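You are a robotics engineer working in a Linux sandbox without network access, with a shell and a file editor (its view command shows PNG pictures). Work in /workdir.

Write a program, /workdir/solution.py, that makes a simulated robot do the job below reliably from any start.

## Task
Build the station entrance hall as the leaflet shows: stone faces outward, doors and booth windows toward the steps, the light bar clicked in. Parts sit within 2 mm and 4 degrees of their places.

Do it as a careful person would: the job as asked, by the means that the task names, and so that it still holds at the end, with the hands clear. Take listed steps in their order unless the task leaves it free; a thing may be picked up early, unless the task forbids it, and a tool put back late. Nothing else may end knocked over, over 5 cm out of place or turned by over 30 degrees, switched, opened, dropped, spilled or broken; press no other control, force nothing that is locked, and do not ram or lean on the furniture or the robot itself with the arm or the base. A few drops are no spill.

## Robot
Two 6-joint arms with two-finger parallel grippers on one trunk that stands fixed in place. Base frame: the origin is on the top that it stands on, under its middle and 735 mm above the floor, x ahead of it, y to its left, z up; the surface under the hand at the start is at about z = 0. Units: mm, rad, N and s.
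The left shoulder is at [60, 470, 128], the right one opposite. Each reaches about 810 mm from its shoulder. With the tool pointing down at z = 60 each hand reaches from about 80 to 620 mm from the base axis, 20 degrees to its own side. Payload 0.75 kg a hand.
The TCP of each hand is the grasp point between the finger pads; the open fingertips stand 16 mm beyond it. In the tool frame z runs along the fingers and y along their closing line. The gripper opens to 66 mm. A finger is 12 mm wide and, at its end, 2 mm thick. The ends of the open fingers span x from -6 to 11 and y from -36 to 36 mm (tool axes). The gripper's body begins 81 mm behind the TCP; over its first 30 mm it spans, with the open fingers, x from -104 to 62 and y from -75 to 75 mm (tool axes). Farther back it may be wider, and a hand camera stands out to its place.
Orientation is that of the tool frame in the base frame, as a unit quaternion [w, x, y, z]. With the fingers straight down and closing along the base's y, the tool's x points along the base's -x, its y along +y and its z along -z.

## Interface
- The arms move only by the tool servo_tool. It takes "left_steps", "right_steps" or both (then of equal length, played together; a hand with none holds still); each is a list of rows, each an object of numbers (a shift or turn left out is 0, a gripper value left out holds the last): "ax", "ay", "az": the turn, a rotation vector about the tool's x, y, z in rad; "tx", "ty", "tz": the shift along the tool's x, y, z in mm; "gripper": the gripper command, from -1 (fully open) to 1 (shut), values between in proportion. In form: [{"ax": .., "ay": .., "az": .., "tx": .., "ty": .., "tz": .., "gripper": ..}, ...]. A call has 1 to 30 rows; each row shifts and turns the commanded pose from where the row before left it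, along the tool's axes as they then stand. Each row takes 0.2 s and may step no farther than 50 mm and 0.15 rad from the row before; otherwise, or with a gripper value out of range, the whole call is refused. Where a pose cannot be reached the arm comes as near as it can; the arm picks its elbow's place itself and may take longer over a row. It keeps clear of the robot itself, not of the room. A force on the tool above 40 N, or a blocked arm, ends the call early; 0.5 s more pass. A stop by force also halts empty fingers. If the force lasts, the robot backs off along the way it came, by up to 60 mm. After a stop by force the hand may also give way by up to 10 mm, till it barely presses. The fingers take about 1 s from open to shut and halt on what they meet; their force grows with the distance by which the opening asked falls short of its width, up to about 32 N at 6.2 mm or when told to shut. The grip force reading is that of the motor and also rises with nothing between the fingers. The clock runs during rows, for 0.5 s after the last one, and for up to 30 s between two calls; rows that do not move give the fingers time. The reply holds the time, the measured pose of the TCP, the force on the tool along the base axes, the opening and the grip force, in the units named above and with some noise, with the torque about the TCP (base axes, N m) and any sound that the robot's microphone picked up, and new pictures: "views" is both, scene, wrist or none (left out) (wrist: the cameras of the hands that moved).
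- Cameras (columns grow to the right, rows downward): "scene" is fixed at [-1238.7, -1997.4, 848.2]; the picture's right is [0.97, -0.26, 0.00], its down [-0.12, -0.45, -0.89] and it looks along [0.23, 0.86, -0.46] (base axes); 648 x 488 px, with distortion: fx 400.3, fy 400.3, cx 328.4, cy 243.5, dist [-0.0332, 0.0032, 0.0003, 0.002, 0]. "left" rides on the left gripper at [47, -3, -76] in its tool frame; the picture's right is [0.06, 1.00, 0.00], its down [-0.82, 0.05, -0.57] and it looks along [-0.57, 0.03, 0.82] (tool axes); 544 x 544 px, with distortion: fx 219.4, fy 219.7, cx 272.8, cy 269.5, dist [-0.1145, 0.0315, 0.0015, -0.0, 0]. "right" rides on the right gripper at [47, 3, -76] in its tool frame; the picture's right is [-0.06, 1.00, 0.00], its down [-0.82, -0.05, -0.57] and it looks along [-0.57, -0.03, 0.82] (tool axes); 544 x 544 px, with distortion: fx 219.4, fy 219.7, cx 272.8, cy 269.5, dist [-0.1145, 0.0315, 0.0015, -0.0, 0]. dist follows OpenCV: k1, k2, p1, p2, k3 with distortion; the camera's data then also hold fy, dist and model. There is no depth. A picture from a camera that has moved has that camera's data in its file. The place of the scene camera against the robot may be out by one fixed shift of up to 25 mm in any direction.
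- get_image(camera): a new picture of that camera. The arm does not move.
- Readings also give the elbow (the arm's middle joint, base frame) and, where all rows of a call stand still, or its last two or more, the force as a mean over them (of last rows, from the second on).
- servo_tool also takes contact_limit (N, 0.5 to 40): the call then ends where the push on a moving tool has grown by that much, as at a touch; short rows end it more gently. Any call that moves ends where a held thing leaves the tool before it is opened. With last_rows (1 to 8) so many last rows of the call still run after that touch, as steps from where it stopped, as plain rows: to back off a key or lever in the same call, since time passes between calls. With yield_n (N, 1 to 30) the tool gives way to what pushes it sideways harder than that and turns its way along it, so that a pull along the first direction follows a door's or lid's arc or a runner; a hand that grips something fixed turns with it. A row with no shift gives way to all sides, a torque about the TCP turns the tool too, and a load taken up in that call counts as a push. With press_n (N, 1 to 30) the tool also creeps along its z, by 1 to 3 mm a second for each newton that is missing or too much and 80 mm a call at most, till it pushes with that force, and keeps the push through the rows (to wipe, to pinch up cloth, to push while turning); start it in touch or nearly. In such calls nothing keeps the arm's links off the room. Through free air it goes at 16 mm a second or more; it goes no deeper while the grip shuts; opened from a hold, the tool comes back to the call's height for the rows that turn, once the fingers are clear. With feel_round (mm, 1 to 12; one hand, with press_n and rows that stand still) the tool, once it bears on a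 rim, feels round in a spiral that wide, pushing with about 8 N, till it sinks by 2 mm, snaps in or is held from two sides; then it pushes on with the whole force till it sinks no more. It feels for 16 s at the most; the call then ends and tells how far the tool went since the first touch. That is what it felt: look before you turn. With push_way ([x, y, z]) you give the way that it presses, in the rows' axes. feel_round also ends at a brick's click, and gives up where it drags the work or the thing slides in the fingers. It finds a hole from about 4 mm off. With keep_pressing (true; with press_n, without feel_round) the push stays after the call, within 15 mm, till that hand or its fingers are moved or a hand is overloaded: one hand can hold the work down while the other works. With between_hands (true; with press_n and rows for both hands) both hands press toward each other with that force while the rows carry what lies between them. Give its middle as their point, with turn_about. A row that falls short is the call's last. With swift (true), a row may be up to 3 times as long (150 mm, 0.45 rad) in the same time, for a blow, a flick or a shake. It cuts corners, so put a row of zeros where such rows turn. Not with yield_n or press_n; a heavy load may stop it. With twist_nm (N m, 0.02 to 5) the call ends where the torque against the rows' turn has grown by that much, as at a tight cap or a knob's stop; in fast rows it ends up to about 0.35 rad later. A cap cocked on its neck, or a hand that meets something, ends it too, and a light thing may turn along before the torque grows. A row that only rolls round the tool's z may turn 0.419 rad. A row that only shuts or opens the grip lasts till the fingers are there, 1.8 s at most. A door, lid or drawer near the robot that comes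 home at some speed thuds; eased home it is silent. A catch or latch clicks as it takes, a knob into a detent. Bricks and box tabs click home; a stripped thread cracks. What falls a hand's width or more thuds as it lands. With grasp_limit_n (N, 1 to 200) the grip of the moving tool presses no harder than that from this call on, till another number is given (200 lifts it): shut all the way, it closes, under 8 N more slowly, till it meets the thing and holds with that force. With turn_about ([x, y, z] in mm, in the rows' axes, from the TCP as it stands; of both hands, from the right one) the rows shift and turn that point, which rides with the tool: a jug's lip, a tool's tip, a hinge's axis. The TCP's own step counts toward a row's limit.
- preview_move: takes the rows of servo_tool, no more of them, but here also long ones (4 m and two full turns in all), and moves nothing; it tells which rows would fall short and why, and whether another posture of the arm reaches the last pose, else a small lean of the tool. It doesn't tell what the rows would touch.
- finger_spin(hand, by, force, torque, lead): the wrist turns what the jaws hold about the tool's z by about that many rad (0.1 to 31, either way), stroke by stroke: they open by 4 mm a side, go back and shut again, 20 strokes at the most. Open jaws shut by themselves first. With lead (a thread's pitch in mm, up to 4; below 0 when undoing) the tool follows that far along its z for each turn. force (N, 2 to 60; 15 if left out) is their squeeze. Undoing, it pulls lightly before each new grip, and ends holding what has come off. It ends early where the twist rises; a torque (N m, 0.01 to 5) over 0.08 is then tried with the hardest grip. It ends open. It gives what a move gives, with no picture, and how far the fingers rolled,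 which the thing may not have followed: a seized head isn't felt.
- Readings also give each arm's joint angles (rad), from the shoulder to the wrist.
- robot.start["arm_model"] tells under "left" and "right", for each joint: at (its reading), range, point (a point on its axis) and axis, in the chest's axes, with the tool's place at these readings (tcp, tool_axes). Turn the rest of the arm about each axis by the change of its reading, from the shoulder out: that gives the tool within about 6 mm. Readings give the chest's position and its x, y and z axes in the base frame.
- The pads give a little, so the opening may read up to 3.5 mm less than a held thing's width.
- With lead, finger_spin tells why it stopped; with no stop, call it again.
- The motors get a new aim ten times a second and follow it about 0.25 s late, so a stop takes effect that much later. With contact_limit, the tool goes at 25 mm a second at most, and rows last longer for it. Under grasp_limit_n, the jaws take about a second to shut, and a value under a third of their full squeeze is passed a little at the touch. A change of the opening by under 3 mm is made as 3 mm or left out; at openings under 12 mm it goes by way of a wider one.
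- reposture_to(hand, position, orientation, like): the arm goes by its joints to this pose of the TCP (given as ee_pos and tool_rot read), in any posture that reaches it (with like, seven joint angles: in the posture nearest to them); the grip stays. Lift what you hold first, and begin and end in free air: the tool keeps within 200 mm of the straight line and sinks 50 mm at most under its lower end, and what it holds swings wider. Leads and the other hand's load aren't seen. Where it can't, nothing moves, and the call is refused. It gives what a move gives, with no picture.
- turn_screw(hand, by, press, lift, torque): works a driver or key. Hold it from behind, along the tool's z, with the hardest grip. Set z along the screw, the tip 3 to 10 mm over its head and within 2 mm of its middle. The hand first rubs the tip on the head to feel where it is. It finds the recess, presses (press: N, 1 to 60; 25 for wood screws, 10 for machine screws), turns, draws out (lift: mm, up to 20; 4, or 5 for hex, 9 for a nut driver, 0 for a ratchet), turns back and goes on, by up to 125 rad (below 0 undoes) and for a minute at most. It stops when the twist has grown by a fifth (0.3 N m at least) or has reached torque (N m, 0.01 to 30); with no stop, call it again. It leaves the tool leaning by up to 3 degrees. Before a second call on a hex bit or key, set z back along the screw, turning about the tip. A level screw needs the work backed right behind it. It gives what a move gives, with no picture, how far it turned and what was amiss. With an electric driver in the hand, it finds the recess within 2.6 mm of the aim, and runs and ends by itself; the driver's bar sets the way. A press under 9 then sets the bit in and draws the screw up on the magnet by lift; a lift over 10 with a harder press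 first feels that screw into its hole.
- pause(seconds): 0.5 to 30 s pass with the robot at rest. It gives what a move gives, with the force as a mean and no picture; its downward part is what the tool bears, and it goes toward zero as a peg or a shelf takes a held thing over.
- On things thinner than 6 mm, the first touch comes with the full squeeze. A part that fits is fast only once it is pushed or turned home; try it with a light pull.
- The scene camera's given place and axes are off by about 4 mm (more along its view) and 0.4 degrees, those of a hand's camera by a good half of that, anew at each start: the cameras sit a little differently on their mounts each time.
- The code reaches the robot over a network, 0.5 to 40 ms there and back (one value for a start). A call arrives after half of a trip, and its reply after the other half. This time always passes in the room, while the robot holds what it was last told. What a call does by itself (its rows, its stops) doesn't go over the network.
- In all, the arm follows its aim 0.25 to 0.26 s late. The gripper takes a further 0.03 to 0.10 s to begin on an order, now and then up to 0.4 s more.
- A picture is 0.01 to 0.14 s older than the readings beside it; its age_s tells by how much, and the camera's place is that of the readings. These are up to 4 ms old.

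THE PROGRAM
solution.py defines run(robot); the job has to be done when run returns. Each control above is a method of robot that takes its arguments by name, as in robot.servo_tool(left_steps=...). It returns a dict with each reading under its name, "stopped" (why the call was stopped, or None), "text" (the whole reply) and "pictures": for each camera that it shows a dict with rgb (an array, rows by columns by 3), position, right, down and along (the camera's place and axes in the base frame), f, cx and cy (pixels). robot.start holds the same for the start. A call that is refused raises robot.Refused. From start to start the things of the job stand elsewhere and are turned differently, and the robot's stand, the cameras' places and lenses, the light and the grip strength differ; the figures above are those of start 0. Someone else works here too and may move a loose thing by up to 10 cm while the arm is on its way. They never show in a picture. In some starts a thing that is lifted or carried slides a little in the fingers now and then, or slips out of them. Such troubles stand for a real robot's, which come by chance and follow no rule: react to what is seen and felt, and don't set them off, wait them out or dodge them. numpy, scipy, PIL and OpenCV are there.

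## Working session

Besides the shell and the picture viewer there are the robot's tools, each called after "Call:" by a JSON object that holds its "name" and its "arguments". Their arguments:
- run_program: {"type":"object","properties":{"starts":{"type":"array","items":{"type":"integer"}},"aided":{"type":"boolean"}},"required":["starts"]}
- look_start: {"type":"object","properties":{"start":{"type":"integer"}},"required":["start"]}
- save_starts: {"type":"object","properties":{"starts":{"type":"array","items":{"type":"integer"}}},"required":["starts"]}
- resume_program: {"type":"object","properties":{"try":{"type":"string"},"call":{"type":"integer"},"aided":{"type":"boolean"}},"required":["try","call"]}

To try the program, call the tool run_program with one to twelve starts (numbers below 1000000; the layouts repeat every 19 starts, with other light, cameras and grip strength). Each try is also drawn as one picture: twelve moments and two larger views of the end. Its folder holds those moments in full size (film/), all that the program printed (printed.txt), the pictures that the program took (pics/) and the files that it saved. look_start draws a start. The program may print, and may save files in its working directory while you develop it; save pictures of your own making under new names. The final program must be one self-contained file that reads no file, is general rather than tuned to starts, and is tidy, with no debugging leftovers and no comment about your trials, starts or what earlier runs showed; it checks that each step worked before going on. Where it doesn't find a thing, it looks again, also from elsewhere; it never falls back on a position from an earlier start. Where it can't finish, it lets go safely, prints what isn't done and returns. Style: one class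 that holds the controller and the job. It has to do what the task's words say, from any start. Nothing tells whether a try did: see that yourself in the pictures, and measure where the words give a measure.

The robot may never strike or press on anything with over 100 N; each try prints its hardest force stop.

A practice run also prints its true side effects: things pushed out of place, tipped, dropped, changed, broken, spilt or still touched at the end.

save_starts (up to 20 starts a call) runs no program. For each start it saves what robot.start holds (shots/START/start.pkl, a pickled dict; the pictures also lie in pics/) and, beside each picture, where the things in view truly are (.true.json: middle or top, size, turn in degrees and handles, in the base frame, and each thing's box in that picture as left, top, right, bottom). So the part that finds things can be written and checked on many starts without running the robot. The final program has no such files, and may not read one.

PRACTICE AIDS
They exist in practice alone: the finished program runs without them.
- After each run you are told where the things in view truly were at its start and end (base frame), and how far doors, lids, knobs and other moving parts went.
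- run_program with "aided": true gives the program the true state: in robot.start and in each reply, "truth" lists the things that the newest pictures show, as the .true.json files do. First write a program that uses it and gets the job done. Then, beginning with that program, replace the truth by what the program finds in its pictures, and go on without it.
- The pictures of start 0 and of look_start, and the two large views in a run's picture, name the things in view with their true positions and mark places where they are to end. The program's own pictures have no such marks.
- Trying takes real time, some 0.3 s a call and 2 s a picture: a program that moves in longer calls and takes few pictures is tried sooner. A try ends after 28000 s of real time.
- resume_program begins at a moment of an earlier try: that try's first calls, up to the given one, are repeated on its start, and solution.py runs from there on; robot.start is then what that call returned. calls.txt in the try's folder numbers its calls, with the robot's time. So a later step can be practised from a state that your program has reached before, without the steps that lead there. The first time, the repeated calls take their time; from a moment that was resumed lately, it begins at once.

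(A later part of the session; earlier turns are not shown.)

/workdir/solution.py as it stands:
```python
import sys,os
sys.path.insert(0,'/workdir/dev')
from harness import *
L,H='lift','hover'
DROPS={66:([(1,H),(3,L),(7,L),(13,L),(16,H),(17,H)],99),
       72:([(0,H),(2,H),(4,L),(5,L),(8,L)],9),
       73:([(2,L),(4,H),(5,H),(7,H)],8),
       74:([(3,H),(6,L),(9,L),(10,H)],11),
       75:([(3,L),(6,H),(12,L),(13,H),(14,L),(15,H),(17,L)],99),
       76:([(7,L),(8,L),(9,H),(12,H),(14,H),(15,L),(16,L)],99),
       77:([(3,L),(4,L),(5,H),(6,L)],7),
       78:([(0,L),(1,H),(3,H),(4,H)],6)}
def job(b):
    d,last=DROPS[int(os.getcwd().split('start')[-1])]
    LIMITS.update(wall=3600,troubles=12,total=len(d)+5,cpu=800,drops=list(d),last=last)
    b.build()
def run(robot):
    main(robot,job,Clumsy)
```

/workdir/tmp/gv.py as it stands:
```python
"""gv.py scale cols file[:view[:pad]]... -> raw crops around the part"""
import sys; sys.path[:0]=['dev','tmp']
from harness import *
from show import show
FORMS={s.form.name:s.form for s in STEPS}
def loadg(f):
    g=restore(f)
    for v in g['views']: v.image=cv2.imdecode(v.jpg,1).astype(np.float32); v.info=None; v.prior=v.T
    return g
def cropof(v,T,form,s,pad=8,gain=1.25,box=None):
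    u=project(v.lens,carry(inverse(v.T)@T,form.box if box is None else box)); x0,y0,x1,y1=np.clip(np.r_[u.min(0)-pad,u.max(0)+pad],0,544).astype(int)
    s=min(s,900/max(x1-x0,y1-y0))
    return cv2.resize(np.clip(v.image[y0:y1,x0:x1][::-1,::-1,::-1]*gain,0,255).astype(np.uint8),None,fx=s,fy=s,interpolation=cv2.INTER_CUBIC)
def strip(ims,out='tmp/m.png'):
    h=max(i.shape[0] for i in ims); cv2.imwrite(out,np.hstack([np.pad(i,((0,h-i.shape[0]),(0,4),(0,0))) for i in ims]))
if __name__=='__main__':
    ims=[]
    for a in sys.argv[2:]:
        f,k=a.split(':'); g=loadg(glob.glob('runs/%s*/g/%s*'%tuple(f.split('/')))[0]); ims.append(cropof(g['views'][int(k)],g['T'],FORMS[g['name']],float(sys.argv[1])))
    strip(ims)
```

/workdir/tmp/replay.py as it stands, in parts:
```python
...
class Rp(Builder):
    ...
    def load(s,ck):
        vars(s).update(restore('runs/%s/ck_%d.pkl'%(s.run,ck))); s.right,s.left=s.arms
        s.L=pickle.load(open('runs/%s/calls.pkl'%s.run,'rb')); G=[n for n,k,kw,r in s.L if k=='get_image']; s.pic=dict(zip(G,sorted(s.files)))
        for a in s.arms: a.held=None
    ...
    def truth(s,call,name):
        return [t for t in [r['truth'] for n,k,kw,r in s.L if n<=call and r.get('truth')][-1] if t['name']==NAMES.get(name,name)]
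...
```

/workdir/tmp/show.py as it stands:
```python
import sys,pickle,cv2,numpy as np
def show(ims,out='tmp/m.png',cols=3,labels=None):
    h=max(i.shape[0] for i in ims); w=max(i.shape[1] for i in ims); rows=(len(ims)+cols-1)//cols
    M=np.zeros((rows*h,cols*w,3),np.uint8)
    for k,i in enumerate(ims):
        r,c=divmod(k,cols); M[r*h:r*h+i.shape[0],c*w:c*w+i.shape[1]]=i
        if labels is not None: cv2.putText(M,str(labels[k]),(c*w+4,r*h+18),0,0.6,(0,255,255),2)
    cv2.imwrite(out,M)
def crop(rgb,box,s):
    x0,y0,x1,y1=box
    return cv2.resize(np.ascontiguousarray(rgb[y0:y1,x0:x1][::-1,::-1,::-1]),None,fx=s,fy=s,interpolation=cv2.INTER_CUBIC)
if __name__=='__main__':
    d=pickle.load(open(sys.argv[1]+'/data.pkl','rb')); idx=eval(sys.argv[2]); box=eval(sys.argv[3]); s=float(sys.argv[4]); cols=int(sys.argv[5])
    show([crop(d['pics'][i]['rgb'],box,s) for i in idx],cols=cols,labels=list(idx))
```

```bash
cd /workdir && cat src/i_handle.py
```

```text
    # ---- choosing a grip

    def way_in(self, arm, T, grip):
        """The readings from above down to a grip on a part at T, or None."""
        G = T @ inverse(grip.hold)
        if not points_down(G):
            return None
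        up = Z - G[2, 1] * G[:3, 1]
        path = [self.readings_for(arm, shifted(G, up * height)) for height in (0, 13, 26, HOVER)]
        return None if any(q is None for q in path) else path[::-1]

    def access(self, arm, thing, T, grip, later=None):
        """What it costs to have the hand at a grip on the thing at T; infinite where it can't be.

        With later, the parts are taken to stand as they do in that list.
        """
        path = self.way_in(arm, T, grip)
        if path is None:
            return np.inf
        limbs = [self.limbs(arm, q, grip.opening) for q in path]
        fingers, rest = (np.array([cloud(bodies[k]) for bodies in limbs]) for k in (slice(1, 3), slice(0, 4, 3)))
        obstacles = self.obstacles(arm, thing, later)
        low = [b for b in obstacles if carry(b.T, b.shape.box)[:, 2].max() < PLATE_TOP + 3 and not hasattr(b, 'done')]
        if clearance(fingers[-1:], low)[0] < 0.8:
            return np.inf
        beside = clearance(fingers, [b for b in obstacles if all(b is not floor for floor in low)]).min()
        above = clearance(rest, obstacles).min() if beside > 2 else 0
        stretch, roll = max(0.7 - path[0][2], 0), abs(T[2, :3] @ grip.hold[1, :3])
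        return 6 / beside + 20 / above + 4 * stretch + 3 * roll if above > 5 else np.inf

    def spare_places(self, thing, rest, later=None):
        """Poses with the rotation rest, turned about z, in which a thing would stand free on the floor."""
        form = thing.shape
        spots = np.mgrid[130:461:22.0, -560:101:22.0, 0:1].reshape(3, -1).T
        spots[:, 2] = self.floor(spots)
        obstacles = [b for b in self.scenery + self.things + (later or [])
                     if b is not thing and b.shape is not ROOM[0] and b.shape is not MAT_BOARD]
        poses = np.array([shifted(frame(spot, R), -R @ form.middle)
                          for R in (spin(Z * yaw) @ rest for yaw in np.arange(0, 360, 30) * DEG) for spot in spots])
        poses = self.grounded(form, poses)
        outlines = (form.middle + (form.probes[::len(form.probes) // 60 + 1] - form.middle))
        clouds = outlines @ poses[:, :3, :3].transpose(0, 2, 1) + poses[:, None, :3, 3]
        floors = np.concatenate([self.floor(clouds + 8 * v) for v in (X, -X, Y, -Y)], 1)
        room = clearance(clouds, obstacles, 45.0) * (np.ptp(floors, axis=1) == 0)
        order = np.argsort(nearness(poses[:, :3, 3], (220, -230, 0)) / 8 - room + self.random.uniform(0, 12, len(room)))
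        return poses[order[room[order] > 14]]

    def tipped(self, form, T, grip):
        """An upright pose, tipped a little if that lets the hand stand steeper; a squat part rights itself from it."""
        G = T @ inverse(grip.hold)
        pitch = np.arcsin(np.cross(Z, G[:3, 2]) @ G[:3, 1])
        if abs(pitch) < 30 * DEG or T[2, 2] < 0.9 or form.high[2] > 45:
            return T
        return self.grounded(form, spun(T[None], np.sign(pitch) * 12 * DEG * G[None, :3, 1], form))[0]

    def handy(self, thing, T, later=None):
        """Whether one of the hands has an easy grip on the thing at T."""
        return any(grip.cost + self.access(arm, thing, T, grip, later) < EASY
                   for arm in self.arms for grip in grips_of(thing.shape) if grip.cost < EASY - 1)

    def plans(self, thing, goals, later=None):
        """Ways to bring a thing to one of the goals, or else nearer: arm, grip, pose, and whether it is a goal.

        With later, its turn is still to come, and it is only brought to where it can be had among these parts.
        """
        grips, ends, starts = grips_of(thing.shape), {}, {}

        def end(grip):
            if id(grip) not in ends:
                ends[id(grip)] = min(((self.access(self.right, thing, T, grip, later), T) for T in goals), key=lambda e: e[0])
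            return ends[id(grip)]

        def start(arm, grip):
            if (arm.name, id(grip)) not in starts:
                starts[arm.name, id(grip)] = self.access(arm, thing, thing.T, grip)
            return starts[arm.name, id(grip)]

        def ranked(costed, lot):
            found = ((cost + grip.cost, grip) for cost, grip in costed if cost < np.inf)
            while batch := sorted(islice(found, lot), key=lambda pair: pair[0]):
                yield from (grip for _, grip in batch)

        fine = [grip for grip in grips if grip.cost < 4]
        for grip in ranked(((start(self.right, g) + end(g)[0], g) for g in fine
                            if not later and start(self.right, g) < np.inf), 16):
            yield self.right, grip, end(grip)[1], True
            starts['right', id(grip)] = np.inf
        sides = [thing.T[:3, :3]] + rests_of(thing.shape) if thing.T[2, 2] < 0.9 else []
        if nearness(thing.T[:3, 3], self.deposits) < 15:
            sides = sides[::-1]
        for choosy, rest in product((True, False), [UPRIGHT] + sides):
            facing = [grip for grip in grips if points_down(frame(R=rest) @ inverse(grip.hold))]
            nexts = ([g for g in facing if g.cost < 4 and points_down(inverse(g.hold))] if rest[2, 2] < 0.5
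                     else list(islice(ranked(((end(g)[0], g) for g in fine), 24), 8)))
            places = self.spare_places(thing, rest, later)
            for arm in self.arms:
                self.park(self.other(arm))
                placeless = 0
                for grip in ranked(((start(arm, g), g) for g in facing), 10):
                    pairs = ((T, self.tipped(thing.shape, T, grip)) for T in places)
                    for T, drop in islice((pair for pair in pairs if self.way_in(arm, pair[1], grip)), 120):
                        if self.access(arm, thing, drop, grip) < EASY and (
                                not choosy or any(self.access(self.right, thing, T, g, later) < 2 for g in nexts)):
                            yield arm, grip, drop, False
                            starts[arm.name, id(grip)] = np.inf
                            break
                    else:
                        placeless += 1
                        if placeless == 10:
                            break

    # ---- handling

    def check_grip(self, arm):
        if arm.opening < 0.55 * arm.width:
            raise Trouble(f'the {arm.held.shape.name} has left the fingers')

    def bring(self, arm, T, step=10, **options):
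        """Takes the held part straight to T."""
        self.glide(arm, T @ inverse(arm.hold), step, **options)
        self.check_grip(arm)

    def grasp(self, arm, thing, grip):
        """Shuts the fingers on a thing; False if the hand finds no way to it."""
        path = self.way_in(arm, thing.T, grip)
        self.park(self.other(arm))
        if abs(arm.opening - grip.opening) > 0.5:
            self.grip(arm, grip.opening)
        if not self.travel(arm, path[0], path[1:]):
            return False
        for height in (13, 0):
            view, level, was, share = self.snap(arm), thing.T[2, 2] > 0.9999, thing.T, thing.share
            self.refine([view], thing, tightness((2, 2, 0.7), (0.05, 0.05, 2) if level else 2.5) * (1 if height else 4))
            if thing.share < (max(share - 0.1, 0.5) if np.linalg.norm(offset(thing.T, was)[:3]) > 4.5 else 0.22):
                raise Trouble(f'the {thing.shape.name} is no longer where it was')
            G = thing.T @ inverse(grip.hold)
            self.glide(arm, shifted(G, (Z - G[2, 1] * G[:3, 1]) * height), 10, rest=1)
        for bound in (1.3, 1.3, 1.6, 2, 2.5, 3, 3.5):
            if np.linalg.norm(offset(self.tool(arm), G)[:3]) < bound:
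                break
            self.glide(arm, G, rest=1)
        else:
            raise Trouble(f'the hand does not come to rest at the {thing.shape.name}')
        hold = inverse(self.tool(arm)) @ thing.T
        self.grip(arm, 0, grasp_limit_n=SQUEEZES.get(thing.shape.name, 200))
        if not -6 < arm.opening - grip.width < 2.5 or arm.opening < 2:
            raise Trouble(f'the fingers did not get hold of the {thing.shape.name}')
        arm.held, arm.hold, arm.width, arm.grip = thing, squared(hold, grip), arm.opening, grip
        arm.seen, arm.origin = inverse(self.eye(arm)) @ arm.hold, thing.T
        return True

    def slide(self, arm):
        """How far the held part is from where the pads should have it."""
        return np.linalg.norm(carry(arm.hold @ inverse(arm.grip.hold), PAD_MIDDLE) - PAD_MIDDLE)

    def sights(self, views, learn=True):
        """These views, set against the plate and the placed parts, whose poses are measured anew."""
        placed = [thing for thing in self.things if thing.done]
        for thing in placed:
            thing.prior, thing.info = thing.place, SOCKET_SLACK if thing.base is self.plate else STOREY_SLACK
        fit(views, [self.plate] + placed, self.scenery + self.things)
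        for thing in placed:
            thing.info = None
            thing.doubted |= thing.shape.high[2] > 90 and thing.count > 20 and thing.share < 0.38
        for view in views:
            if learn and view.count > 50 and view.share > 0.55:
                self.learn(view)
            view.prior, view.info = view.T, np.linalg.inv(view.spread + 0.2 * MODEL_NOISE)
        return views

    def gauge(self, thing, views, close, wide):
        """Measures a thing: close to where it should be, or else within the wide spread; returns the views."""
        form, others = thing.shape, self.scenery + [other for other in self.things if other is not thing]

        def attempt(T, info):
            trial = body(form, T, info, views=[Record(**vars(view)) for view in views])
            trial.lines = fit(trial.views, [trial], others)
            return trial

        def vary(parents, scale):
            return jittered(parents, np.linalg.inv(wide) * (0.4 * scale) ** 2, self.random)

        for view in views:
            digest(view, others)
        tries, T = [attempt(thing.T, close), attempt(thing.T, wide)], thing.T
        for _ in range(4 if len(views) > 1 else 0):
            last, T = T, evolve(vary(np.tile(T, (800, 1, 1)), 3.5),
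                                lambda poses, thin: evidence(views, form, poses, thin)[0], vary, 8)
            tries.append(attempt(T, close))
            if np.linalg.norm(offset(T, last)[:3]) < 8 or tries[0].share > 0.7:
                break
        gains, areas = evidence(views, form, np.array([trial.T for trial in tries]))
        self.trials = tries, gains / (areas.mean() + 1)
        merits = [trial.share + (0.06 if len(views) > 1 else 0.2) * (trial is tries[0]) for trial in tries] + 0.12 * gains / (areas.mean() + 1)
        best = tries[merits.argmax()]
        thing.T, thing.share = best.T, best.share
        return best.views

    def play(self, arm, info):
        """The covariance of the held part's pose, from the tightness of its pinch in the tool's axes."""
        T = self.tool(arm)
        pads = lever(carry(T, PAD_MIDDLE), arm.held.T) @ np.kron(np.eye(2), T[:3, :3])
        return pads @ np.linalg.inv(info) @ pads.T

    def gauge_held(self, arm, arms, touching=False):
        """Measures how a part lies between the pads, where it can slide and pivot; False if it doesn't show."""
        thing, views = arm.held, self.sights([self.snap(each) for each in arms], not touching)
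        thing.T = views[0].T @ inverse(self.eye(arm)) @ squared(self.eye(arm) @ arm.seen, arm.grip)
        camera = lever(views[0].T[:3, 3], thing.T)
        camera = camera @ np.linalg.inv(views[0].info) @ camera.T
        views = self.gauge(thing, views, *(np.linalg.inv(self.play(arm, info) + camera) for info in (FIRM, SLID)))
        if thing.share > 0.3:
            arm.hold, arm.seen = inverse(self.tool(arm)) @ thing.T, inverse(views[0].T) @ thing.T
        thing.T = self.tool(arm) @ arm.hold
        return thing.share > 0.3

    def watch(self, T):
        """Brings the left camera to where it tells most about the part in the right hand, once that is at T."""
        thing, spots = self.right.held, []
        others = self.scenery + [other for other in self.things if other is not thing]

        def insight(arm, q):
            line = outline(self.blank(arm, q), body(thing.shape, T), others)
            J = leverage(line, line.thing)
            return J.T * line.span @ J

        known = np.linalg.inv(self.play(self.right, SLID)) + insight(self.right, self.right.q)
        weights = np.r_[1, 1, 0.3, 0, 0, thing.shape.high[0] ** 2]
        for q, _ in self.viewpoints(self.left, carry(T, thing.shape.middle * (1, 1, 0.5)),
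                                    (230, 280, 340, 420), None, (35, 50, 65)):
            if self.room(self.left, [q])[0] > 28:
                spots.append((np.diag(np.linalg.inv(known + insight(self.left, q))) @ weights, q))
        for _, q in sorted(spots, key=lambda spot: spot[0])[:6]:
            if self.travel(self.left, q):
                return self.arms
        return [self.right]

    def carry_to(self, arm, T):
        q = self.readings_for(arm, T @ inverse(arm.hold))
        if q is None or not (self.travel(arm, q) or self.go_home(arm) and self.travel(arm, q)):
            raise Trouble(f'there is no clear way for the {arm.held.shape.name}')
        self.check_grip(arm)

    def release(self, arm):
        """Eases the arm, opens the fingers and draws them off upward."""
        self.send(arm, [arm.q + FRICTION_MIDDLE])
        self.grip(arm, arm.grip.opening)
        arm.held = None
        self.glide(arm, shifted(self.tool(arm), Z * 30), 8)

    def set_down(self, arm, T):
        self.carry_to(arm, shifted(T, Z * 28))
        self.gauge_held(arm, [arm])
        self.bring(arm, shifted(T, Z * 5), rest=1)
        self.bring(arm, shifted(T, -Z * 2), 3, rest=1, touching=True)
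        arm.held.T = self.grounded(arm.held.shape, arm.held.T[None])[0]
        self.deposits.append(arm.held.T[:3, 3])
        self.release(arm)

    def peck(self, arm, goal, depth, lead, shy):
        """Feels lightly for the seat with the held part; True once its foot is well past the rim.

        The aim leads the goal sideways by lead, which is adjusted to the miss. Coming up, the part draws back by shy.
        """
        for push in (1.5, 3.2, 4.6):
            self.bring(arm, shifted(goal, Z * (depth - push) + lead), rest=1, touching=True)
            miss = offset(arm.held.T, goal)[:3]
            if miss[2] < depth - 2.3:
                return True
            if arm.force[2] > 5.5 or (np.abs(miss[:2]).max() > 1.3 and miss[2] > depth - 0.7):
                break
        lead[:2] = np.clip(lead - 0.25 * miss, -1.5, 1.5)[:2]
        self.bring(arm, shifted(goal, Z * (depth + 3) + lead + shy))
        return False

    def press(self, arm, forces):
        """Bears straight down with these forces in turn, till a snap is heard, and eases off; True after a snap."""
        start, (T, points, axes) = self.tool(arm), chain(arm.name, arm.q)
        J = jacobian(points, axes, T[:3, 3])
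        give = -J[2] / STIFFNESS
        aim, heard = arm.q + FRICTION_MIDDLE + FRICTION_BAND * np.clip(give / 0.0003, -1, 1), []
        for force in forces:
            stopped = self.send(arm, [aim + give * force], rest=2)
            heard.append('snap' in self.reply['text'] or 'click' in self.reply['text'])
            if stopped or any(heard[:-1]):
                break
            aim = aim - 0.6 * np.linalg.solve(J, offset(self.tool(arm), start) * (1, 1, 0, 1, 1, 1))
        self.send(arm, [arm.q + FRICTION_MIDDLE + 0.5 * give], rest=1)
        return any(heard)

    def seat(self, step, base, place):
        """Sets the part in the right hand into its place on the base, shy of a close neighbour, and lets it go."""
        arm, thing = self.right, self.right.held
        thing.base, thing.place, clicked = base, place, step.form is not BAR

        def goal(height=0):
            return shifted(base.T @ inverse(base.place) @ place, Z * height)

        def home(aside, above):
            miss = misfit(step.form, thing.T, goal())
            return clicked and thing.share > 0.3 and miss[0] < aside and miss[1] < above and miss[2] < 4

        def check():
            if not self.gauge_held(arm, arms) or self.slide(arm) > MOST_SLIDE:
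                raise Trouble(f'the {step.form.name} does not sit well in the fingers')

        entries = [shifted(goal(step.depth + 22), base.T[:3, 1] * aside) for aside in (0, -9, 9)]
        shafts = [np.vstack([carry(T, thing.shape.probes) + Z * up for up in (-16, 30, 75)]) for T in entries]
        entry = entries[clearance(np.array(shafts), self.obstacles(arm), 5.0).argmax()]
        self.carry_to(arm, entry)
        arms = self.watch(goal(step.depth + 4))
        check()
        self.bring(arm, shifted(entry, -Z * 16))
        lead, shy = 0.6 * inward(arm.name, goal()), offset(entry, entries[0])[:3] / 8
        for aside in PECKS:
            self.bring(arm, shifted(goal(step.depth + 4), shy), rest=1)
            check()
            aside = aside + shy * max(-aside @ shy, 0) / 2.5
            if any(self.peck(arm, shifted(goal(), aside), step.depth, lead, shy) for _ in range(2)):
                self.bring(arm, goal(), 3, touching=True)
                clicked |= self.press(arm, [4] if clicked else range(4, 34, 4))
                self.gauge_held(arm, arms, True)
                if home(3, 3):
                    break
                self.bring(arm, shifted(thing.T, Z * max(step.depth + 3 - offset(thing.T, goal())[2], 3)))
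        else:
            raise Trouble(f'the {step.form.name} does not go into its place')
        if base is not self.plate and step.form is not DOME or step.form is FRAME:
            self.centre(arm, arms)
        self.release(arm)
        thing.T = goal()
        views = self.gauge(thing, self.sights([self.snap(each) for each in arms]), tightness(0.7, 0.7), tightness(3, 4))
        if step.form is BOOTH and marks(views, thing)[0] < -0.5:
            thing.T, thing.front = thing.T @ HALF_TURN, 3
        if not home(2.5, 2.2):
            raise Trouble(f'the {step.form.name} has not stayed in its place')
        thing.done, thing.doubted = step, False

    def verify(self, thing):
        """Looks again at a wall or column that has stopped showing in its place; if it was knocked, it counts as loose."""
        step, thing.done, thing.doubted, thing.T = thing.done, False, False, thing.place
        self.gauge(thing, self.sights(self.close_views(thing)), SOCKET_SLACK, tightness(2, (12, 12, 2)))
        aside, above, tilt = misfit(thing.shape, thing.T, thing.place)
        if thing.share < 0.35 or aside > 3 or above > 3 or tilt > 4:
            raise Trouble(f'the {step.form.name} has been knocked')
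        thing.done = step

    def centre(self, arm, arms):
        """The upper storeys sway on the walls and columns: leads them back over the plate by the held part."""
        thing = arm.held
        for _ in range(4):
            if misfit(thing.shape, thing.T, thing.place)[0] < 0.8:
                break
            self.bring(arm, shifted(thing.place, Z * offset(thing.T, thing.place)[2]), rest=1)
            self.gauge_held(arm, arms, True)
```

```bash
cd /workdir && cat src/j_job.py; cat dev/harness.py; cat dev/build.py
```

```text
    # ---- the job

    def pending(self):
        return [step for step in STEPS if all(thing.done is not step for thing in self.things)]

    def step_for(self, form):
        return next(step for step in self.pending() if step.form is form)

    def scene_at(self, form):
        """The other parts as they will stand when the turn of this shape has come."""
        index = [step is self.step_for(form) for step in STEPS].index(True)
        return ([body(step.form, self.plate.T @ site_of(step), done=step) for step in STEPS[:index]]
                + [thing for thing in self.things if any(thing.shape is step.form for step in STEPS[index + 1:])])

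    def back_off(self, arm):
        """Draws the hand up out of a tight spot, as straight as the arm can."""
        T = self.tool(arm)
        cramped = nearness(T[:3, 3], SHOULDER[arm.name]) < 230
        for up, back in ((25, -8 * cramped), (25, 12), (25, -15), (12, 25)):
            goal = shifted(T, Z * up + inward(arm.name, T) * back)
            if self.straight(arm, T, goal, 8) is not None:
                self.glide(arm, goal, 8)
                break

    def recover(self):
        """After a trouble: puts down what is still held, and takes both hands out of the way."""
        for arm in self.arms:
            if arm.held is not None and arm.held.done:
                self.release(arm)
            if arm.held is not None and arm.opening < 0.55 * arm.width:
                arm.held.T, arm.held = self.grounded(arm.held.shape, arm.held.T[None])[0], None
            if arm.held is None and arm.opening < 40:
                self.grip(arm, arm.opening + 2 * FINGER_GAP + 3)
            if self.room(arm, [arm.q])[0] < 10:
                self.back_off(arm)
        for arm in self.arms:
            if arm.held is not None:
                self.park(self.other(arm))
                places = (T for rest in [UPRIGHT] + rests_of(arm.held.shape) for T in self.spare_places(arm.held, rest)
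                          if self.access(arm, arm.held, T, arm.grip) < EASY
                          and self.readings_for(arm, shifted(T, Z * 28) @ inverse(arm.hold)) is not None)
                self.set_down(arm, next(places, arm.origin) if self.go_home(arm) else arm.origin)
        self.park(self.left)

    def fetch(self, thing, early=False):
        """Takes up a part and returns its place; or sets it down on a spare one, as always if early, and returns None."""
        form = thing.shape
        self.park(self.left)
        goals = turns_of(form, self.plate.T @ site_of(self.step_for(form)))
        for arm, grip, T, final in islice(self.plans(thing, goals, self.scene_at(form) if early else None), 200):
            if self.grasp(arm, thing, grip):
                self.bring(arm, shifted(self.tool(arm) @ arm.hold, Z * HOVER))
                if not final:
                    self.set_down(arm, T)
                return T if final else None
        if not early:
            self.reserve /= 2
            self.unblock(thing)
        raise Trouble(f'no grip was found for the {form.name}')

    def unblock(self, thing):
        """Sets aside the loose part that is most in the way of a grip on the thing."""
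        near = []
        for other in self.things:
            distance = nearness(carry(thing.T, thing.shape.middle), cloud([other]))
            if other is not thing and not other.done and distance < 110:
                frees = self.handy(thing, thing.T, [third for third in self.things if third is not other])
                near.append((distance - 110 * frees, other))
        for _, other in sorted(near, key=lambda pair: pair[0])[:1]:
            found = other if other.racked else self.inspect(other)
            if found is not None:
                found.racked = False
                self.fetch(found, early=True)

    def make_way(self, form):
        """Brings out a part of the upper storeys if the walls would shut it in."""
        if any(thing.shape is form and not self.handy(thing, thing.T, self.scene_at(form)) and self.handy(thing, thing.T)
               for thing in self.things):
            self.fetch(self.loose(form), early=True)

    def install(self):
        """Sets in the part for the first open step; False if it has only been brought nearer."""
        for thing in self.things:
            if thing.done and thing.doubted and any(step.form is FRAME for step in self.pending()):
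                self.verify(thing)
        step = self.pending()[0]
        base = next(thing for thing in [self.plate] + self.things if thing.shape is step.base)
        place = self.fetch(self.loose(step.form))
        if place is not None:
            self.seat(step, base, place)
        self.reserve, self.standard, self.mirages = RESERVE, FAIR, {}
        return place is not None

    def straighten(self, bound):
        """Checks that the upper storeys stand over the plate; if not, leads them back by the roof and returns False."""
        views = [self.look(arm, self.plate.T[:3, 3] + Z * 80, (300, 340, 390), bearing * DEG, (40, 55))
                 for arm, bearing in ((self.left, -65), (self.right, 20))]
        self.sights([view for view in views if view is not None], False)
        storeys = [next(thing for thing in self.things if thing.shape is form) for form in (FRAME, ROOF, TURRET, DOME)]
        if max(np.linalg.norm(offset(thing.T, thing.place)[:2]) for thing in storeys) < bound:
            return True
        arm, roof = self.right, storeys[1]
        grips = [(grip.cost + self.access(arm, roof, roof.T, grip), grip) for grip in grips_of(ROOF) if grip.cost < 1]
        for cost, grip in sorted(grips, key=lambda pair: pair[0]):
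            if cost < np.inf and self.grasp(arm, roof, grip):
                arms = self.watch(roof.T)
                self.gauge_held(arm, arms, True)
                self.centre(arm, arms)
                self.release(arm)
                break
        return False

    def persist(self, tries, task, *args):
        """Repeats a task while it runs into trouble or returns False, clearing up before each try."""
        for _ in range(tries):
            try:
                self.recover()
                if task(*args) is not False:
                    return True
            except (Trouble, ValueError, self.robot.Refused) as trouble:
                print(f'Setback: {trouble}.')
        return False

    def build(self):
        if self.persist(3, self.set_up):
            for step in STEPS * 2:
                if site_of(step)[2, 3] > 0:
                    self.persist(1, self.make_way, step.form)
            for _ in STEPS * 2:
                if not self.pending() or not self.persist(12, self.install):
                    break
            if not self.pending() and not any(self.persist(2, self.straighten, bound) for bound in (1.4, 1.9)):
                print('Not done: the upper storeys stand off the middle of the plate.')
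        self.persist(3, self.park, self.right)
        for step in self.pending():
            print(f'Not done: the {step.form.name} is not in its place.')


def run(robot):
    Builder(robot).build()
"""logging, overlays, truth comparison and checkpoints around src/*"""
import glob,pickle,sys,time,os,io,traceback,resource
os.environ.setdefault('OMP_NUM_THREADS','1'); os.environ.setdefault('OPENBLAS_NUM_THREADS','1')
SRC=os.environ.get('SRC','/workdir/src')
_code=''.join(open(f).read() for f in sorted(glob.glob(SRC+'/[a-y]_*.py')))
_name='/workdir/tmp/all.py'
if os.path.basename(os.getcwd()).count('_start'):
    _name=os.path.abspath('all.py')
open(_name,'w').write(_code)
exec(compile(_code,_name,'exec'))
cv2.setNumThreads(1)
np.set_printoptions(precision=2,suppress=True,linewidth=170)
def d6(x): return np.r_[x[:3],np.degrees(x[3:])].round(2)
def s6(x): return '[%.1f %.1f %.1f | %.1f %.1f %.1f]'%tuple(d6(x))
def overlay(view,lines,s=3,pad=25,box=None):
    L=[l for l in lines if l.view is view or l.view.image is view.image]
    U=[project(view.lens,carry(inverse(l.view.T)@l.thing.T,l.points)) for l in L]
    if box is None:
        A=np.vstack(U) if U else np.array([[0,0],[544,544]]); box=np.clip(np.r_[A.min(0)-pad,A.max(0)+pad],0,544)
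    x0,y0,x1,y1=[int(v) for v in box]
    if x1-x0<8 or y1-y0<8: x0,y0,x1,y1,s=0,0,544,544,1
    s=max(1,min(s,800//max(x1-x0,y1-y0)))
    im=cv2.resize(np.ascontiguousarray(view.image[y0:y1,x0:x1,::-1]).astype(np.uint8),None,fx=s,fy=s,interpolation=cv2.INTER_CUBIC)
    for l,u in zip(L,U):
        for p,w in zip(((u-[x0,y0]+.5)*s-.5).round().astype(int),l.weight):
            cv2.circle(im,(int(p[0]),int(p[1])),1 if s>2 else 0,(0,255,0) if w>.4 else (0,0,255),-1)
    return np.ascontiguousarray(im[::-1,::-1])
NAMES={'bench':'double bench','booth':'ticket booth','side wall':'short side wall','roof':'gabled roof','turret':'clock turret'}
def _shapes():
    out={}
    for k,v in list(globals().items()):
        if k.isupper():
            if isinstance(v,Record) and hasattr(v,'planes'): out[k]=v
            elif isinstance(v,list):
                for i,w in enumerate(v):
                    if isinstance(w,Record): out['%s.%d'%(k,i)]=w
    return out
SHAPES=_shapes(); IDS={}
for k,v in SHAPES.items(): IDS.setdefault(id(v),k)
class Pk(pickle.Pickler):
    def persistent_id(s,o): return IDS.get(id(o)) if isinstance(o,Record) else None
class Upk(pickle.Unpickler):
    def persistent_load(s,k): return SHAPES[k]
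def save(o,f):
    with open(f,'wb') as h: Pk(h).dump(o)
def restore(f): return Upk(open(f,'rb')).load()
def note(r): return ' / '.join(x for x in r['text'].split('\n') if not x.startswith(('left_','right_','clock','chest','truth','right joints','left joints','left:','right:')))[:300]
LIMITS=dict(wall=600,troubles=3)
class Proxy:
    def __init__(s,robot,n=0): s.robot=robot; s.n=n; s.start=robot.start; s.Refused=robot.Refused; s.t0=time.time(); s.log=[]; s.clock=robot.start.get('clock',0); s.last=[]
    def __getattr__(s,k):
        f=getattr(s.robot,k)
        def call(**kw):
            s.n+=1
            if time.time()-s.t0>LIMITS['wall']: raise KeyboardInterrupt('wall limit')
            if time.process_time()>LIMITS.get('cpu',1e9): raise KeyboardInterrupt('cpu limit')
            try: r=f(**kw)
            except s.robot.Refused as e: print('  REFUSED',k,str(e)[:200]); raise
            s.clock=r.get('clock',s.clock)
            if r.get('truth'): s.last=r['truth']
            s.log.append((s.n,k,{a:(b if not a.endswith('steps') else len(b)) for a,b in kw.items()},{a:b for a,b in r.items() if a!='pictures'}))
            if k=='servo_tool':
                t=note(r)
                if r['stopped'] or 'heard' in t or 'click' in t or 'thud' in t or 'sound' in t or 'out of reach' in t: print('   #%d STOP/NOTE'%s.n,r['stopped'],'|',t)
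            return r
        return call
_fit=fit; LAST=[]
def fit(views,things,others):
    lines=_fit(views,things,others); LAST[:]=[views,things,lines]; return lines
class Dev(Builder):
    verbose=1
    def __init__(s,robot,resume=None):
        os.makedirs('o',exist_ok=True); s.t0=time.time(); s.verbose=1
        if resume:
            s.robot=Proxy(robot,resume[1]); s.reply=robot.start; vars(s).update(restore('/workdir/runs/%s/ck_%d.pkl'%resume))
            for t in s.things: t.racked=getattr(t,'racked',t.shape.high[2]>90 and not t.done)
        else: super().__init__(Proxy(robot))
    def say(s,*a): print('#%d %.0fs c%.0f'%(s.robot.n,s.robot.clock,time.process_time()),*a)
    def checkpoint(s):
        st={k:v for k,v in vars(s).items() if k not in('robot','reply','views','t0','verbose')}; st['views']=[]
        save(st,'ck_%d.pkl'%s.robot.n)
    def true_plate(s):
        n=int(os.getcwd().split('start')[-1])%19
        return upright(352,-200-100*(n in(13,14,15)),21,-90*DEG)
    def versus(s,thing):
        T=s.true_plate()@inverse(s.plate.T)@thing.T; form=thing.shape; c=carry(T,form.middle)
        C=[t for t in s.robot.last if t['name']==NAMES.get(form.name,form.name)]; tilt=np.degrees(np.arccos(np.clip(T[2,2],-1,1)))
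        at='at (%.1f %.1f %.1f) yaw %.1f tilt %.1f'%(*c,heading(T)/DEG,tilt)
        if not C: return at
        t=min(C,key=lambda t:np.linalg.norm(t['centre']-c)); m=360/form.turns if form is not DOME else 1e-3; dy=(heading(T)/DEG-t['yaw']+m/2)%m-m/2
        bad=np.linalg.norm(c-t['centre'])>4 or (abs(dy)>6 and t['tilt']<40) or abs(tilt-t['tilt'])>8
        return at+' truth %s %.0f %d'%(np.array(t['centre']),t['yaw'],t['tilt'])+' BAD'*bool(bad)
    def pics(s,tag,thing):
        views,things,lines=LAST
        for v in views:
            u=project(v.lens,carry(inverse(v.T)@thing.T,thing.shape.box)); b=np.clip(np.r_[u.min(0)-40,u.max(0)+40],0,544)
            cv2.imwrite('o/%04d_%s_%s.jpg'%(s.robot.n,tag,v.arm.name[0]),overlay(v,lines,3,box=b),[1,90])
    def dump(s,tag,thing,views):
        os.makedirs('g',exist_ok=True); W=s.plate.T@inverse(s.true_plate()); c=carry(inverse(W)@thing.T,thing.shape.middle)
        C=[t for t in s.robot.last if t['name']==NAMES.get(thing.shape.name,thing.shape.name)]; t=min(C,key=lambda t:np.linalg.norm(t['centre']-c)) if C else None
        save(dict(name=thing.shape.name,T=thing.T,W=W,truth=t,held=thing is s.right.held,goal=getattr(s,'goal',None),others=[body(b.shape,b.T) for b in s.scenery+s.things if b is not thing],
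             views=[Record(T=v.T,lens=v.lens,screens=v.screens,hand=v.arm.name,jpg=cv2.imencode('.jpg',v.image.astype(np.uint8),[1,97,cv2.IMWRITE_JPEG_SAMPLING_FACTOR,cv2.IMWRITE_JPEG_SAMPLING_FACTOR_444])[1]) for v in views]),'g/%04d_%s_%s.pkl'%(s.robot.n,tag,thing.shape.name.replace(' ','')))
    def set_up(s):
        super().set_up(); s.say('set up; missing',[f.name for f in s.missing()])
        for t in s.things: print('    %-13s merit %.2f share %.2f'%(t.shape.name,t.merit,t.share),s.versus(t))
        sd=np.sqrt(np.diag(s.doubt))
        for a in s.arms: print('   ',a.name,'joints',np.degrees(s.errors[a.slot][:6]),'base',s6(s.errors[a.slot][12:18]),'eye',s6(s.errors[a.slot][18:]),'sd',s6(sd[a.slot][18:]))
    def register(s,v):
        n=len(s.fixes); super().register(v)
        if s.verbose>2: s.say('register',v.arm.name,len(s.fixes)>n,'share %.2f n %d'%(v.share,v.count),s6(offset(v.T,v.prior)))
    def persist(s,tries,task,*args):
        n=getattr(task,'__name__','')
        if n=='install': s.checkpoint(); s.say('=== step',[t is s.pending()[0] for t in STEPS].index(True),s.pending()[0].form.name)
        elif n=='straighten': s.checkpoint(); s.say('=== step 98 final')
        elif n=='make_way' and args[0] is FRAME: s.say('=== step 99 way')
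        def counted(*a):
            try: return task(*a)
            except Trouble:
                LIMITS['seen']=LIMITS.get('seen',0)+1
                if LIMITS['seen']>LIMITS.get('total',99): traceback.print_exc(limit=0,file=sys.stdout); raise KeyboardInterrupt('too many setbacks')
                raise
        return super().persist(min(tries,LIMITS['troubles']),counted,*args)
    def straighten(s,bound):
        s.final=1; r=super().straighten(LIMITS.pop('bound',bound)); s.final=0; s.say('straight',r); return r
    def verify(s,thing): s.say('VERIFY',thing.shape.name,'share %.2f n %d'%(thing.share,thing.count)); return super().verify(thing)
    def inspect(s,thing):
        f=super().inspect(thing); s.say('inspect',thing.shape.name,'NONE' if f is None else 'merit %.2f share %.2f front %.1f '%(f.merit,f.share,f.front)+s.versus(f)); return f
    def refine(s,views,thing,info):
        T=thing.T; super().refine(views,thing,info)
        if getattr(s,'taking',0): s.say('  refine share %.2f n %d'%(thing.share,thing.count),s6(offset(thing.T,T))); s.pics('take',thing); s.dump('take',thing,views)
    def grasp(s,arm,thing,grip):
        G=thing.T@inverse(grip.hold); s.say('take',arm.name,thing.shape.name,'point',grip.point,'axis',grip.axis,'cost %.1f'%grip.cost,'tool z',G[:3,2],'x',G[:3,0]); s.taking=1
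        try: ok=super().grasp(arm,thing,grip)
        finally: s.taking=0
        s.say('  taken' if ok else '  no way','opening %.1f'%arm.opening, s6(offset(arm.hold,grip.hold)) if ok else ''); return ok
    def sights(s,views,learn=True):
        P=[v.T for v in views]; V=super().sights(views,learn); s.cams=' '.join('%.1f/%.2f'%(np.linalg.norm(v.T[:3,3]-p[:3,3]),v.share) for v,p in zip(V,P))
        low=sorted((t.share,t.count,t.shape.name[:6]) for t in s.things if t.done and t.count>15)
        if low: s.cams+=' low %.2f/%d/%s'%low[0]
        if getattr(s,'final',0) and not s.right.held:
            s.dump('final',s.things[-1],V)
            for t in s.things:
                if t.done and t.place[2,3]>50: s.say('   ',t.shape.name,'share %.2f n %d'%(t.share,t.count),s6(offset(t.T,t.place)))
        return V
    def gauge(s,thing,views,close,wide):
        T=thing.T; V=super().gauge(thing,views,close,wide); tries,q=s.trials; del s.trials; best=[t for t in tries if t.views is V][0]
        s.say('  gauge n %d'%best.count,' '.join('%s%.2f/%.1f(%.1f)'%('*'*(t is best),t.share,g,np.abs(carry(t.T,thing.shape.box)-carry(T,thing.shape.box)).max()) for t,g in zip(tries,q)),'change',s6(offset(thing.T,T)),'cams',s.cams)
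        print('          ',s.versus(thing),*(['goal',s6(offset(thing.T,s.goal))] if getattr(s,'goal',None) is not None else []))
        LAST[:]=[V,[best],best.lines]; thing.shape is BOOTH and print('    front vote %.1f'%marks(V,thing)[0]); s.pics('gauge',thing); s.dump('gauge',thing,views); return V
    def seat(s,step,base,place):
        s.goal=place; s.checkpoint()
        try: return super().seat(step,base,place)
        finally: s.goal=None
    def bring(s,arm,T,step=10,**o):
        r=super().bring(arm,T,step,**o)
        if getattr(s,'goal',None) is not None: s.say('  bring to %.1f ->'%(T[2,3]-s.goal[2,3]),s6(offset(arm.held.T,s.goal)),'F',arm.force)
        return r
    def press(s,arm,forces):
        n=len(s.robot.log); T=s.tool(arm); r=super().press(arm,forces); P=[np.array(x[3]['right_ee_pos'])-s.robot.log[n-1][3]['right_ee_pos'] for x in s.robot.log[n:]]
        s.say('  press',r,' '.join('(%.1f %.1f %.1f)F%.0f'%(*p,x[3]['right_contact_force'][2]) for p,x in zip(P,s.robot.log[n:]))); return r
    def watch(s,T):
        r=super().watch(T); s.say('  watch from',(s.blank(s.left,s.left.q).T[:3,3]-T[:3,3]).round(),len(r)); return r
    def set_down(s,arm,T):
        s.say('set down at',T[:3,3].round(),'up',T[2,:3].round(1)); return super().set_down(arm,T)
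def main(robot,job,cls=None,resume=None):
    out=sys.stdout; sys.stdout=open('log.txt','w',buffering=1); b=None
    try:
        b=(cls or Dev)(robot,resume); job(b)
    except BaseException: traceback.print_exc(file=sys.stdout); print(traceback.format_exc().strip().split('\n')[-1][:150],file=out)
    finally:
        if b is not None:
            b.say('END wall %.0f rss %d MB'%(time.time()-b.t0,resource.getrusage(0).ru_maxrss/1024)); pickle.dump(b.robot.log,open('calls.pkl','wb'))
        sys.stdout=out
class Clumsy(Dev):
    """lets go on purpose: LIMITS['drops'] = {(step, 'lift' | 'hover')}"""
    def due(s,phase):
        k=([t is s.pending()[0] for t in STEPS].index(True),phase) if s.pending() else None
        if k in LIMITS['drops'] and s.right.held is not None and s.right.held.shape is s.pending()[0].form: LIMITS['drops'].remove(k); return True
    def drop(s,arm):
        s.say('DROP',arm.held.shape.name,'from',arm.held.T[:3,3].round()); s.grip(arm,max(arm.opening+8,13)); s.robot.pause(seconds=1); s.grip(arm,0); s.check_grip(arm); s.say('  caught again')
    def grasp(s,arm,thing,grip):
        ok=super().grasp(arm,thing,grip)
        if ok and arm is s.right and s.due('lift'): s.bring(arm,shifted(arm.held.T,Z*28)); s.drop(arm)
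        return ok
    def watch(s,T):
        if s.due('hover'): s.drop(s.right)
        return super().watch(T)
    def install(s):
        if [t is s.pending()[0] for t in STEPS].index(True)>LIMITS.get('last',99): raise KeyboardInterrupt('done')
        return super().install()
"""src/* -> solution.py"""
import glob,re
s=''.join(open(f).read() for f in sorted(glob.glob('/workdir/src/[a-y]_*.py')))
def cut(a,b=''):
    global s
    assert s.count(a)==1,(a,s.count(a)); s=s.replace(a,b)
cut('class Trouble(Exception):\n    """A step did not work."""\n\n\n')
cut('        self.trials = tries, gains / (areas.mean() + 1)\n')
cut('trial.lines = fit(','fit(')
cut('if item.info is not None else None\n    return lines\n','if item.info is not None else None\n')
s=s.replace('Trouble','RuntimeError')
s=re.sub(r'\n+(?=    # ---- )','\n\n',s)
s=re.sub(r'(?m)^(    .*)\n+(?=# )',r'\1\n\n\n',s)
s=re.sub(r'\n{4,}','\n\n\n',s)
open('/workdir/solution.py','w').write(s)
```

```bash
cd /workdir && python dev/build.py && python -m py_compile solution.py && wc solution.py && cat tmp/replay.py tmp/t2.py tmp/r.sh && ls runs | tail -20
```

```text
 1926 13215 99783 solution.py
"""offline state from the pictures of an unaided run"""
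from gv import *
import json
class Rp(Builder):
    def __init__(s,run):
        s.run=run; n=int(run.split('start')[-1]); s.n=n%19; s.start=pickle.load(open(f'shots/{s.n}/start.pkl','rb')); Builder.__init__(s,s)
        s.files={int(os.path.basename(f).split('_')[0]):f for f in glob.glob(f'runs/{run}/pics/*.png') if not os.path.basename(f).startswith('000')}
        for a in s.arms: a.q=s.readings_for(a,HOMES[a.name])
    def get_image(s,camera): return {'pictures':{camera:{'rgb':cv2.imread(s.cur)[...,::-1].copy()}}}
    def goto(s,i):
        f=s.cur=s.files[i]; arm=s.right if 'right' in f else s.left; j=json.load(open(f[:-3]+'json'))
        u,_,v=np.linalg.svd(np.c_[j['right'],j['down'],j['along']]); T=frame(j['position'],u@v)@inverse(arm.mount)
        arm.q=next(q for k in range(9) for q in [joints_of(arm.name,shifted(T,inward(arm.name,T)*k*.5))] if q is not None); return arm
    def view(s,i,reg=True):
        v=s.snap(s.goto(i))
        if reg and s.plate is not None: s.register(v)
        return v
    def begin(s,n=17):
        I=sorted(s.files)[:n]; assert s.find_plate(s.view(I[0])); s.views=[]
        for i in I[1:]:
            if 'left' in s.files[i] and not s.things: s.take_in(s.views); s.right.q=s.readings_for(s.right,HOMES['right'])
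            s.views.append(s.view(i))
        s.keep_out=[]
    def world(s,T): return upright(352,-200-100*(s.n in(13,14,15)),21,-90*DEG)@inverse(s.plate.T)@T
    def list(s):
        for t in s.things: T=s.world(t.T); print('  %-13s merit %.2f share %.2f'%(t.shape.name,getattr(t,'merit',0),t.share),carry(T,t.shape.middle).round(1),'yaw %.0f tilt %.0f'%(heading(T)/DEG,np.arccos(min(T[2,2],1))/DEG))
        print('  missing',[f.name for f in s.missing()])
    def load(s,ck):
        vars(s).update(restore('runs/%s/ck_%d.pkl'%(s.run,ck))); s.right,s.left=s.arms
        s.L=pickle.load(open('runs/%s/calls.pkl'%s.run,'rb')); G=[n for n,k,kw,r in s.L if k=='get_image']; s.pic=dict(zip(G,sorted(s.files)))
        for a in s.arms: a.held=None
    def at(s,call,reg=True):
        r=[r for n,k,kw,r in s.L if n<call and 'left_ee_pos' in r and 'left_joint angles' in r][-1]; s.read(r); return s.view(s.pic[call],reg)
    def before(s,call,n=2): return [s.at(c) for c in sorted(c for c in s.pic if c<=call)[-n:]]
    def truth(s,call,name):
        return [t for t in [r['truth'] for n,k,kw,r in s.L if n<=call and r.get('truth')][-1] if t['name']==NAMES.get(name,name)]
    def true_pose(s,t,form):
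        return s.plate.T@inverse(s.world(s.plate.T))@upright(*t['centre'],t['yaw']*DEG)@frame(-form.middle)
    def loud(s,n=1):
        ap=s.appraise; s.shown=[]
        def appraise(views,form,T):
            t=ap(views,form,T); g,a=evidence(views,form,t.T[None]); W=s.world(t.T)
            print('  merit %.2f share %.2f n %d gain/area %.2f area %.0f marks %s'%(t.merit,t.share,t.count,g[0]/(a[0]+1),a[0],np.round(marks(views,t),1)),carry(W,form.middle).round(1),'yaw %.0f tilt %.0f'%(heading(W)/DEG,np.arccos(min(W[2,2],1))/DEG))
            if len(s.shown)<n: s.shown.append(np.hstack([cv2.resize(overlay(v,LAST[2],4),(420,420)) for v in LAST[0]]))
            return t
        s.appraise=appraise
from replay import *
ims=[]
for run,ck,call,form in (('042_start74',356,387,WINDOW_WALL),('042_start73',431,441,SIDE_WALL),('042_start78',277,303,WINDOW_WALL)):
    s=Rp(run); s.load(ck); V=s.before(call); print(run,[(v.arm.name,round(v.share,2),int(v.count)) for v in V])
    t=min(s.truth(call,form.name),key=lambda t:t['centre'][0]); print(t['centre'],t['yaw'],t['tilt']); T=s.true_pose(t,form)
    s.forget(min([x for x in s.things if x.shape is form and not x.done],key=lambda x:x.racked))
    for v in V: digest(v,s.scenery+s.things)
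    s.loud(); s.appraise(V,form,T); ims+=s.shown
    print([ (evidence([v],form,T[None])) for v in V])
cv2.imwrite('tmp/m.png',np.vstack(ims))
#!/bin/bash
cd /workdir; f=$1; shift; python -c "
import sys; sys.path[:0]=['dev','tmp']; sys.argv=sys.argv[0:]; exec(open('tmp/$f.py').read())" "$@"
035_start69
035_start71
041_start1052
041_start58
041_start59
041_start61
041_start62
041_start64
041_start65
041_start66
041_start67
041_start71
042_start66
042_start72
042_start73
042_start74
042_start75
042_start76
042_start77
042_start78
```

View /workdir/tmp/m.png

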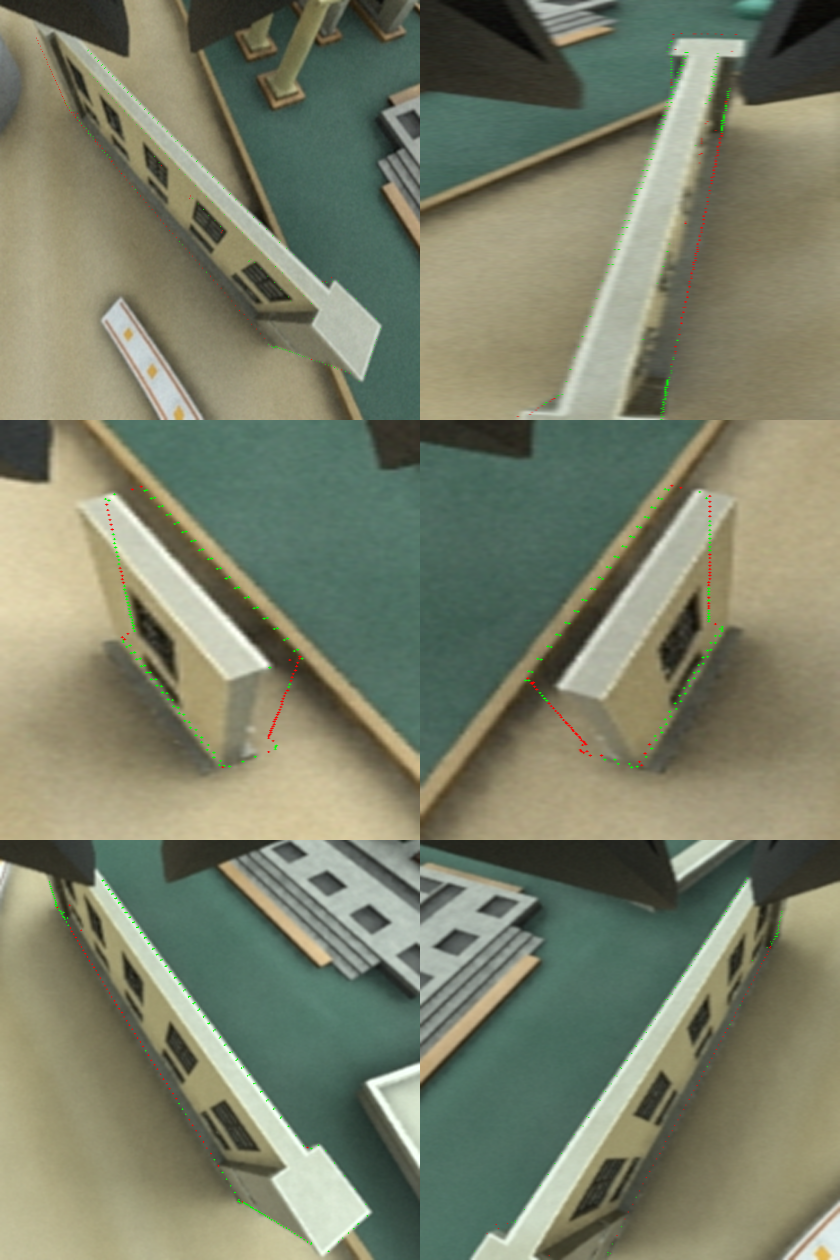

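```bash
cd /workdir && cat tmp/gv.py | head -30; grep -n "CREAM" src/*; python - <<'E'
import pickle,numpy as np
T=pickle.load(open('tmp/truth.pkl','rb'))
print(type(T))
from collections import defaultdict
D=defaultdict(list)
for n,L in (T.items() if isinstance(T,dict) else enumerate(T)):
    for t in L:
        D[t['name']].append(np.r_[t['centre'],n])
for k,v in D.items():
    v=np.array(v); print('%-28s n %3d'%(k,len(v)),'x %.0f..%.0f y %.0f..%.0f'%(v[:,0].min(),v[:,0].max(),v[:,1].min(),v[:,1].max()))
E
```

```text
"""gv.py scale cols file[:view[:pad]]... -> raw crops around the part"""
import sys; sys.path[:0]=['dev','tmp']
from harness import *
from show import show
FORMS={s.form.name:s.form for s in STEPS}
def loadg(f):
    g=restore(f)
    for v in g['views']: v.image=cv2.imdecode(v.jpg,1).astype(np.float32); v.info=None; v.prior=v.T
    return g
def cropof(v,T,form,s,pad=8,gain=1.25,box=None):
    u=project(v.lens,carry(inverse(v.T)@T,form.box if box is None else box)); x0,y0,x1,y1=np.clip(np.r_[u.min(0)-pad,u.max(0)+pad],0,544).astype(int)
    s=min(s,900/max(x1-x0,y1-y0))
    return cv2.resize(np.clip(v.image[y0:y1,x0:x1][::-1,::-1,::-1]*gain,0,255).astype(np.uint8),None,fx=s,fy=s,interpolation=cv2.INTER_CUBIC)
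def strip(ims,out='tmp/m.png'):
    h=max(i.shape[0] for i in ims); cv2.imwrite(out,np.hstack([np.pad(i,((0,h-i.shape[0]),(0,4),(0,0))) for i in ims]))
if __name__=='__main__':
    ims=[]
    for a in sys.argv[2:]:
        f,k=a.split(':'); g=loadg(glob.glob('runs/%s*/g/%s*'%tuple(f.split('/')))[0]); ims.append(cropof(g['views'][int(k)],g['T'],FORMS[g['name']],float(sys.argv[1])))
    strip(ims)
src/b_shapes.py:3:(ANY, HIDDEN, MAT, TABLE, PLY, PAVING, PIT, STONE, WHITE, CREAM, SAND, SLATE, BROWN, GREEN, TEAL,
<class 'dict'>
window wall                  n  19 x 405..405 y -65..35
door wall                    n  19 x 350..350 y -65..35
short side wall              n  38 x 295..295 y -115..85
double bench                 n  38 x 50..451 y -430..176
ticket booth                 n  19 x 55..448 y -306..41
column                       n 114 x 235..235 y -165..135
ceiling frame                n  19 x 247..283 y -535..-412
gabled roof                  n  19 x 414..477 y -578..-429
clock turret                 n  19 x 150..475 y -186..173
dome                         n  15 x 146..477 y -412..-255
light bar                    n  15 x 128..475 y -300..53
stepped podium               n   8 x 343..343 y -300..-200
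green project board          n   2 x 450..450 y -300..-200
```

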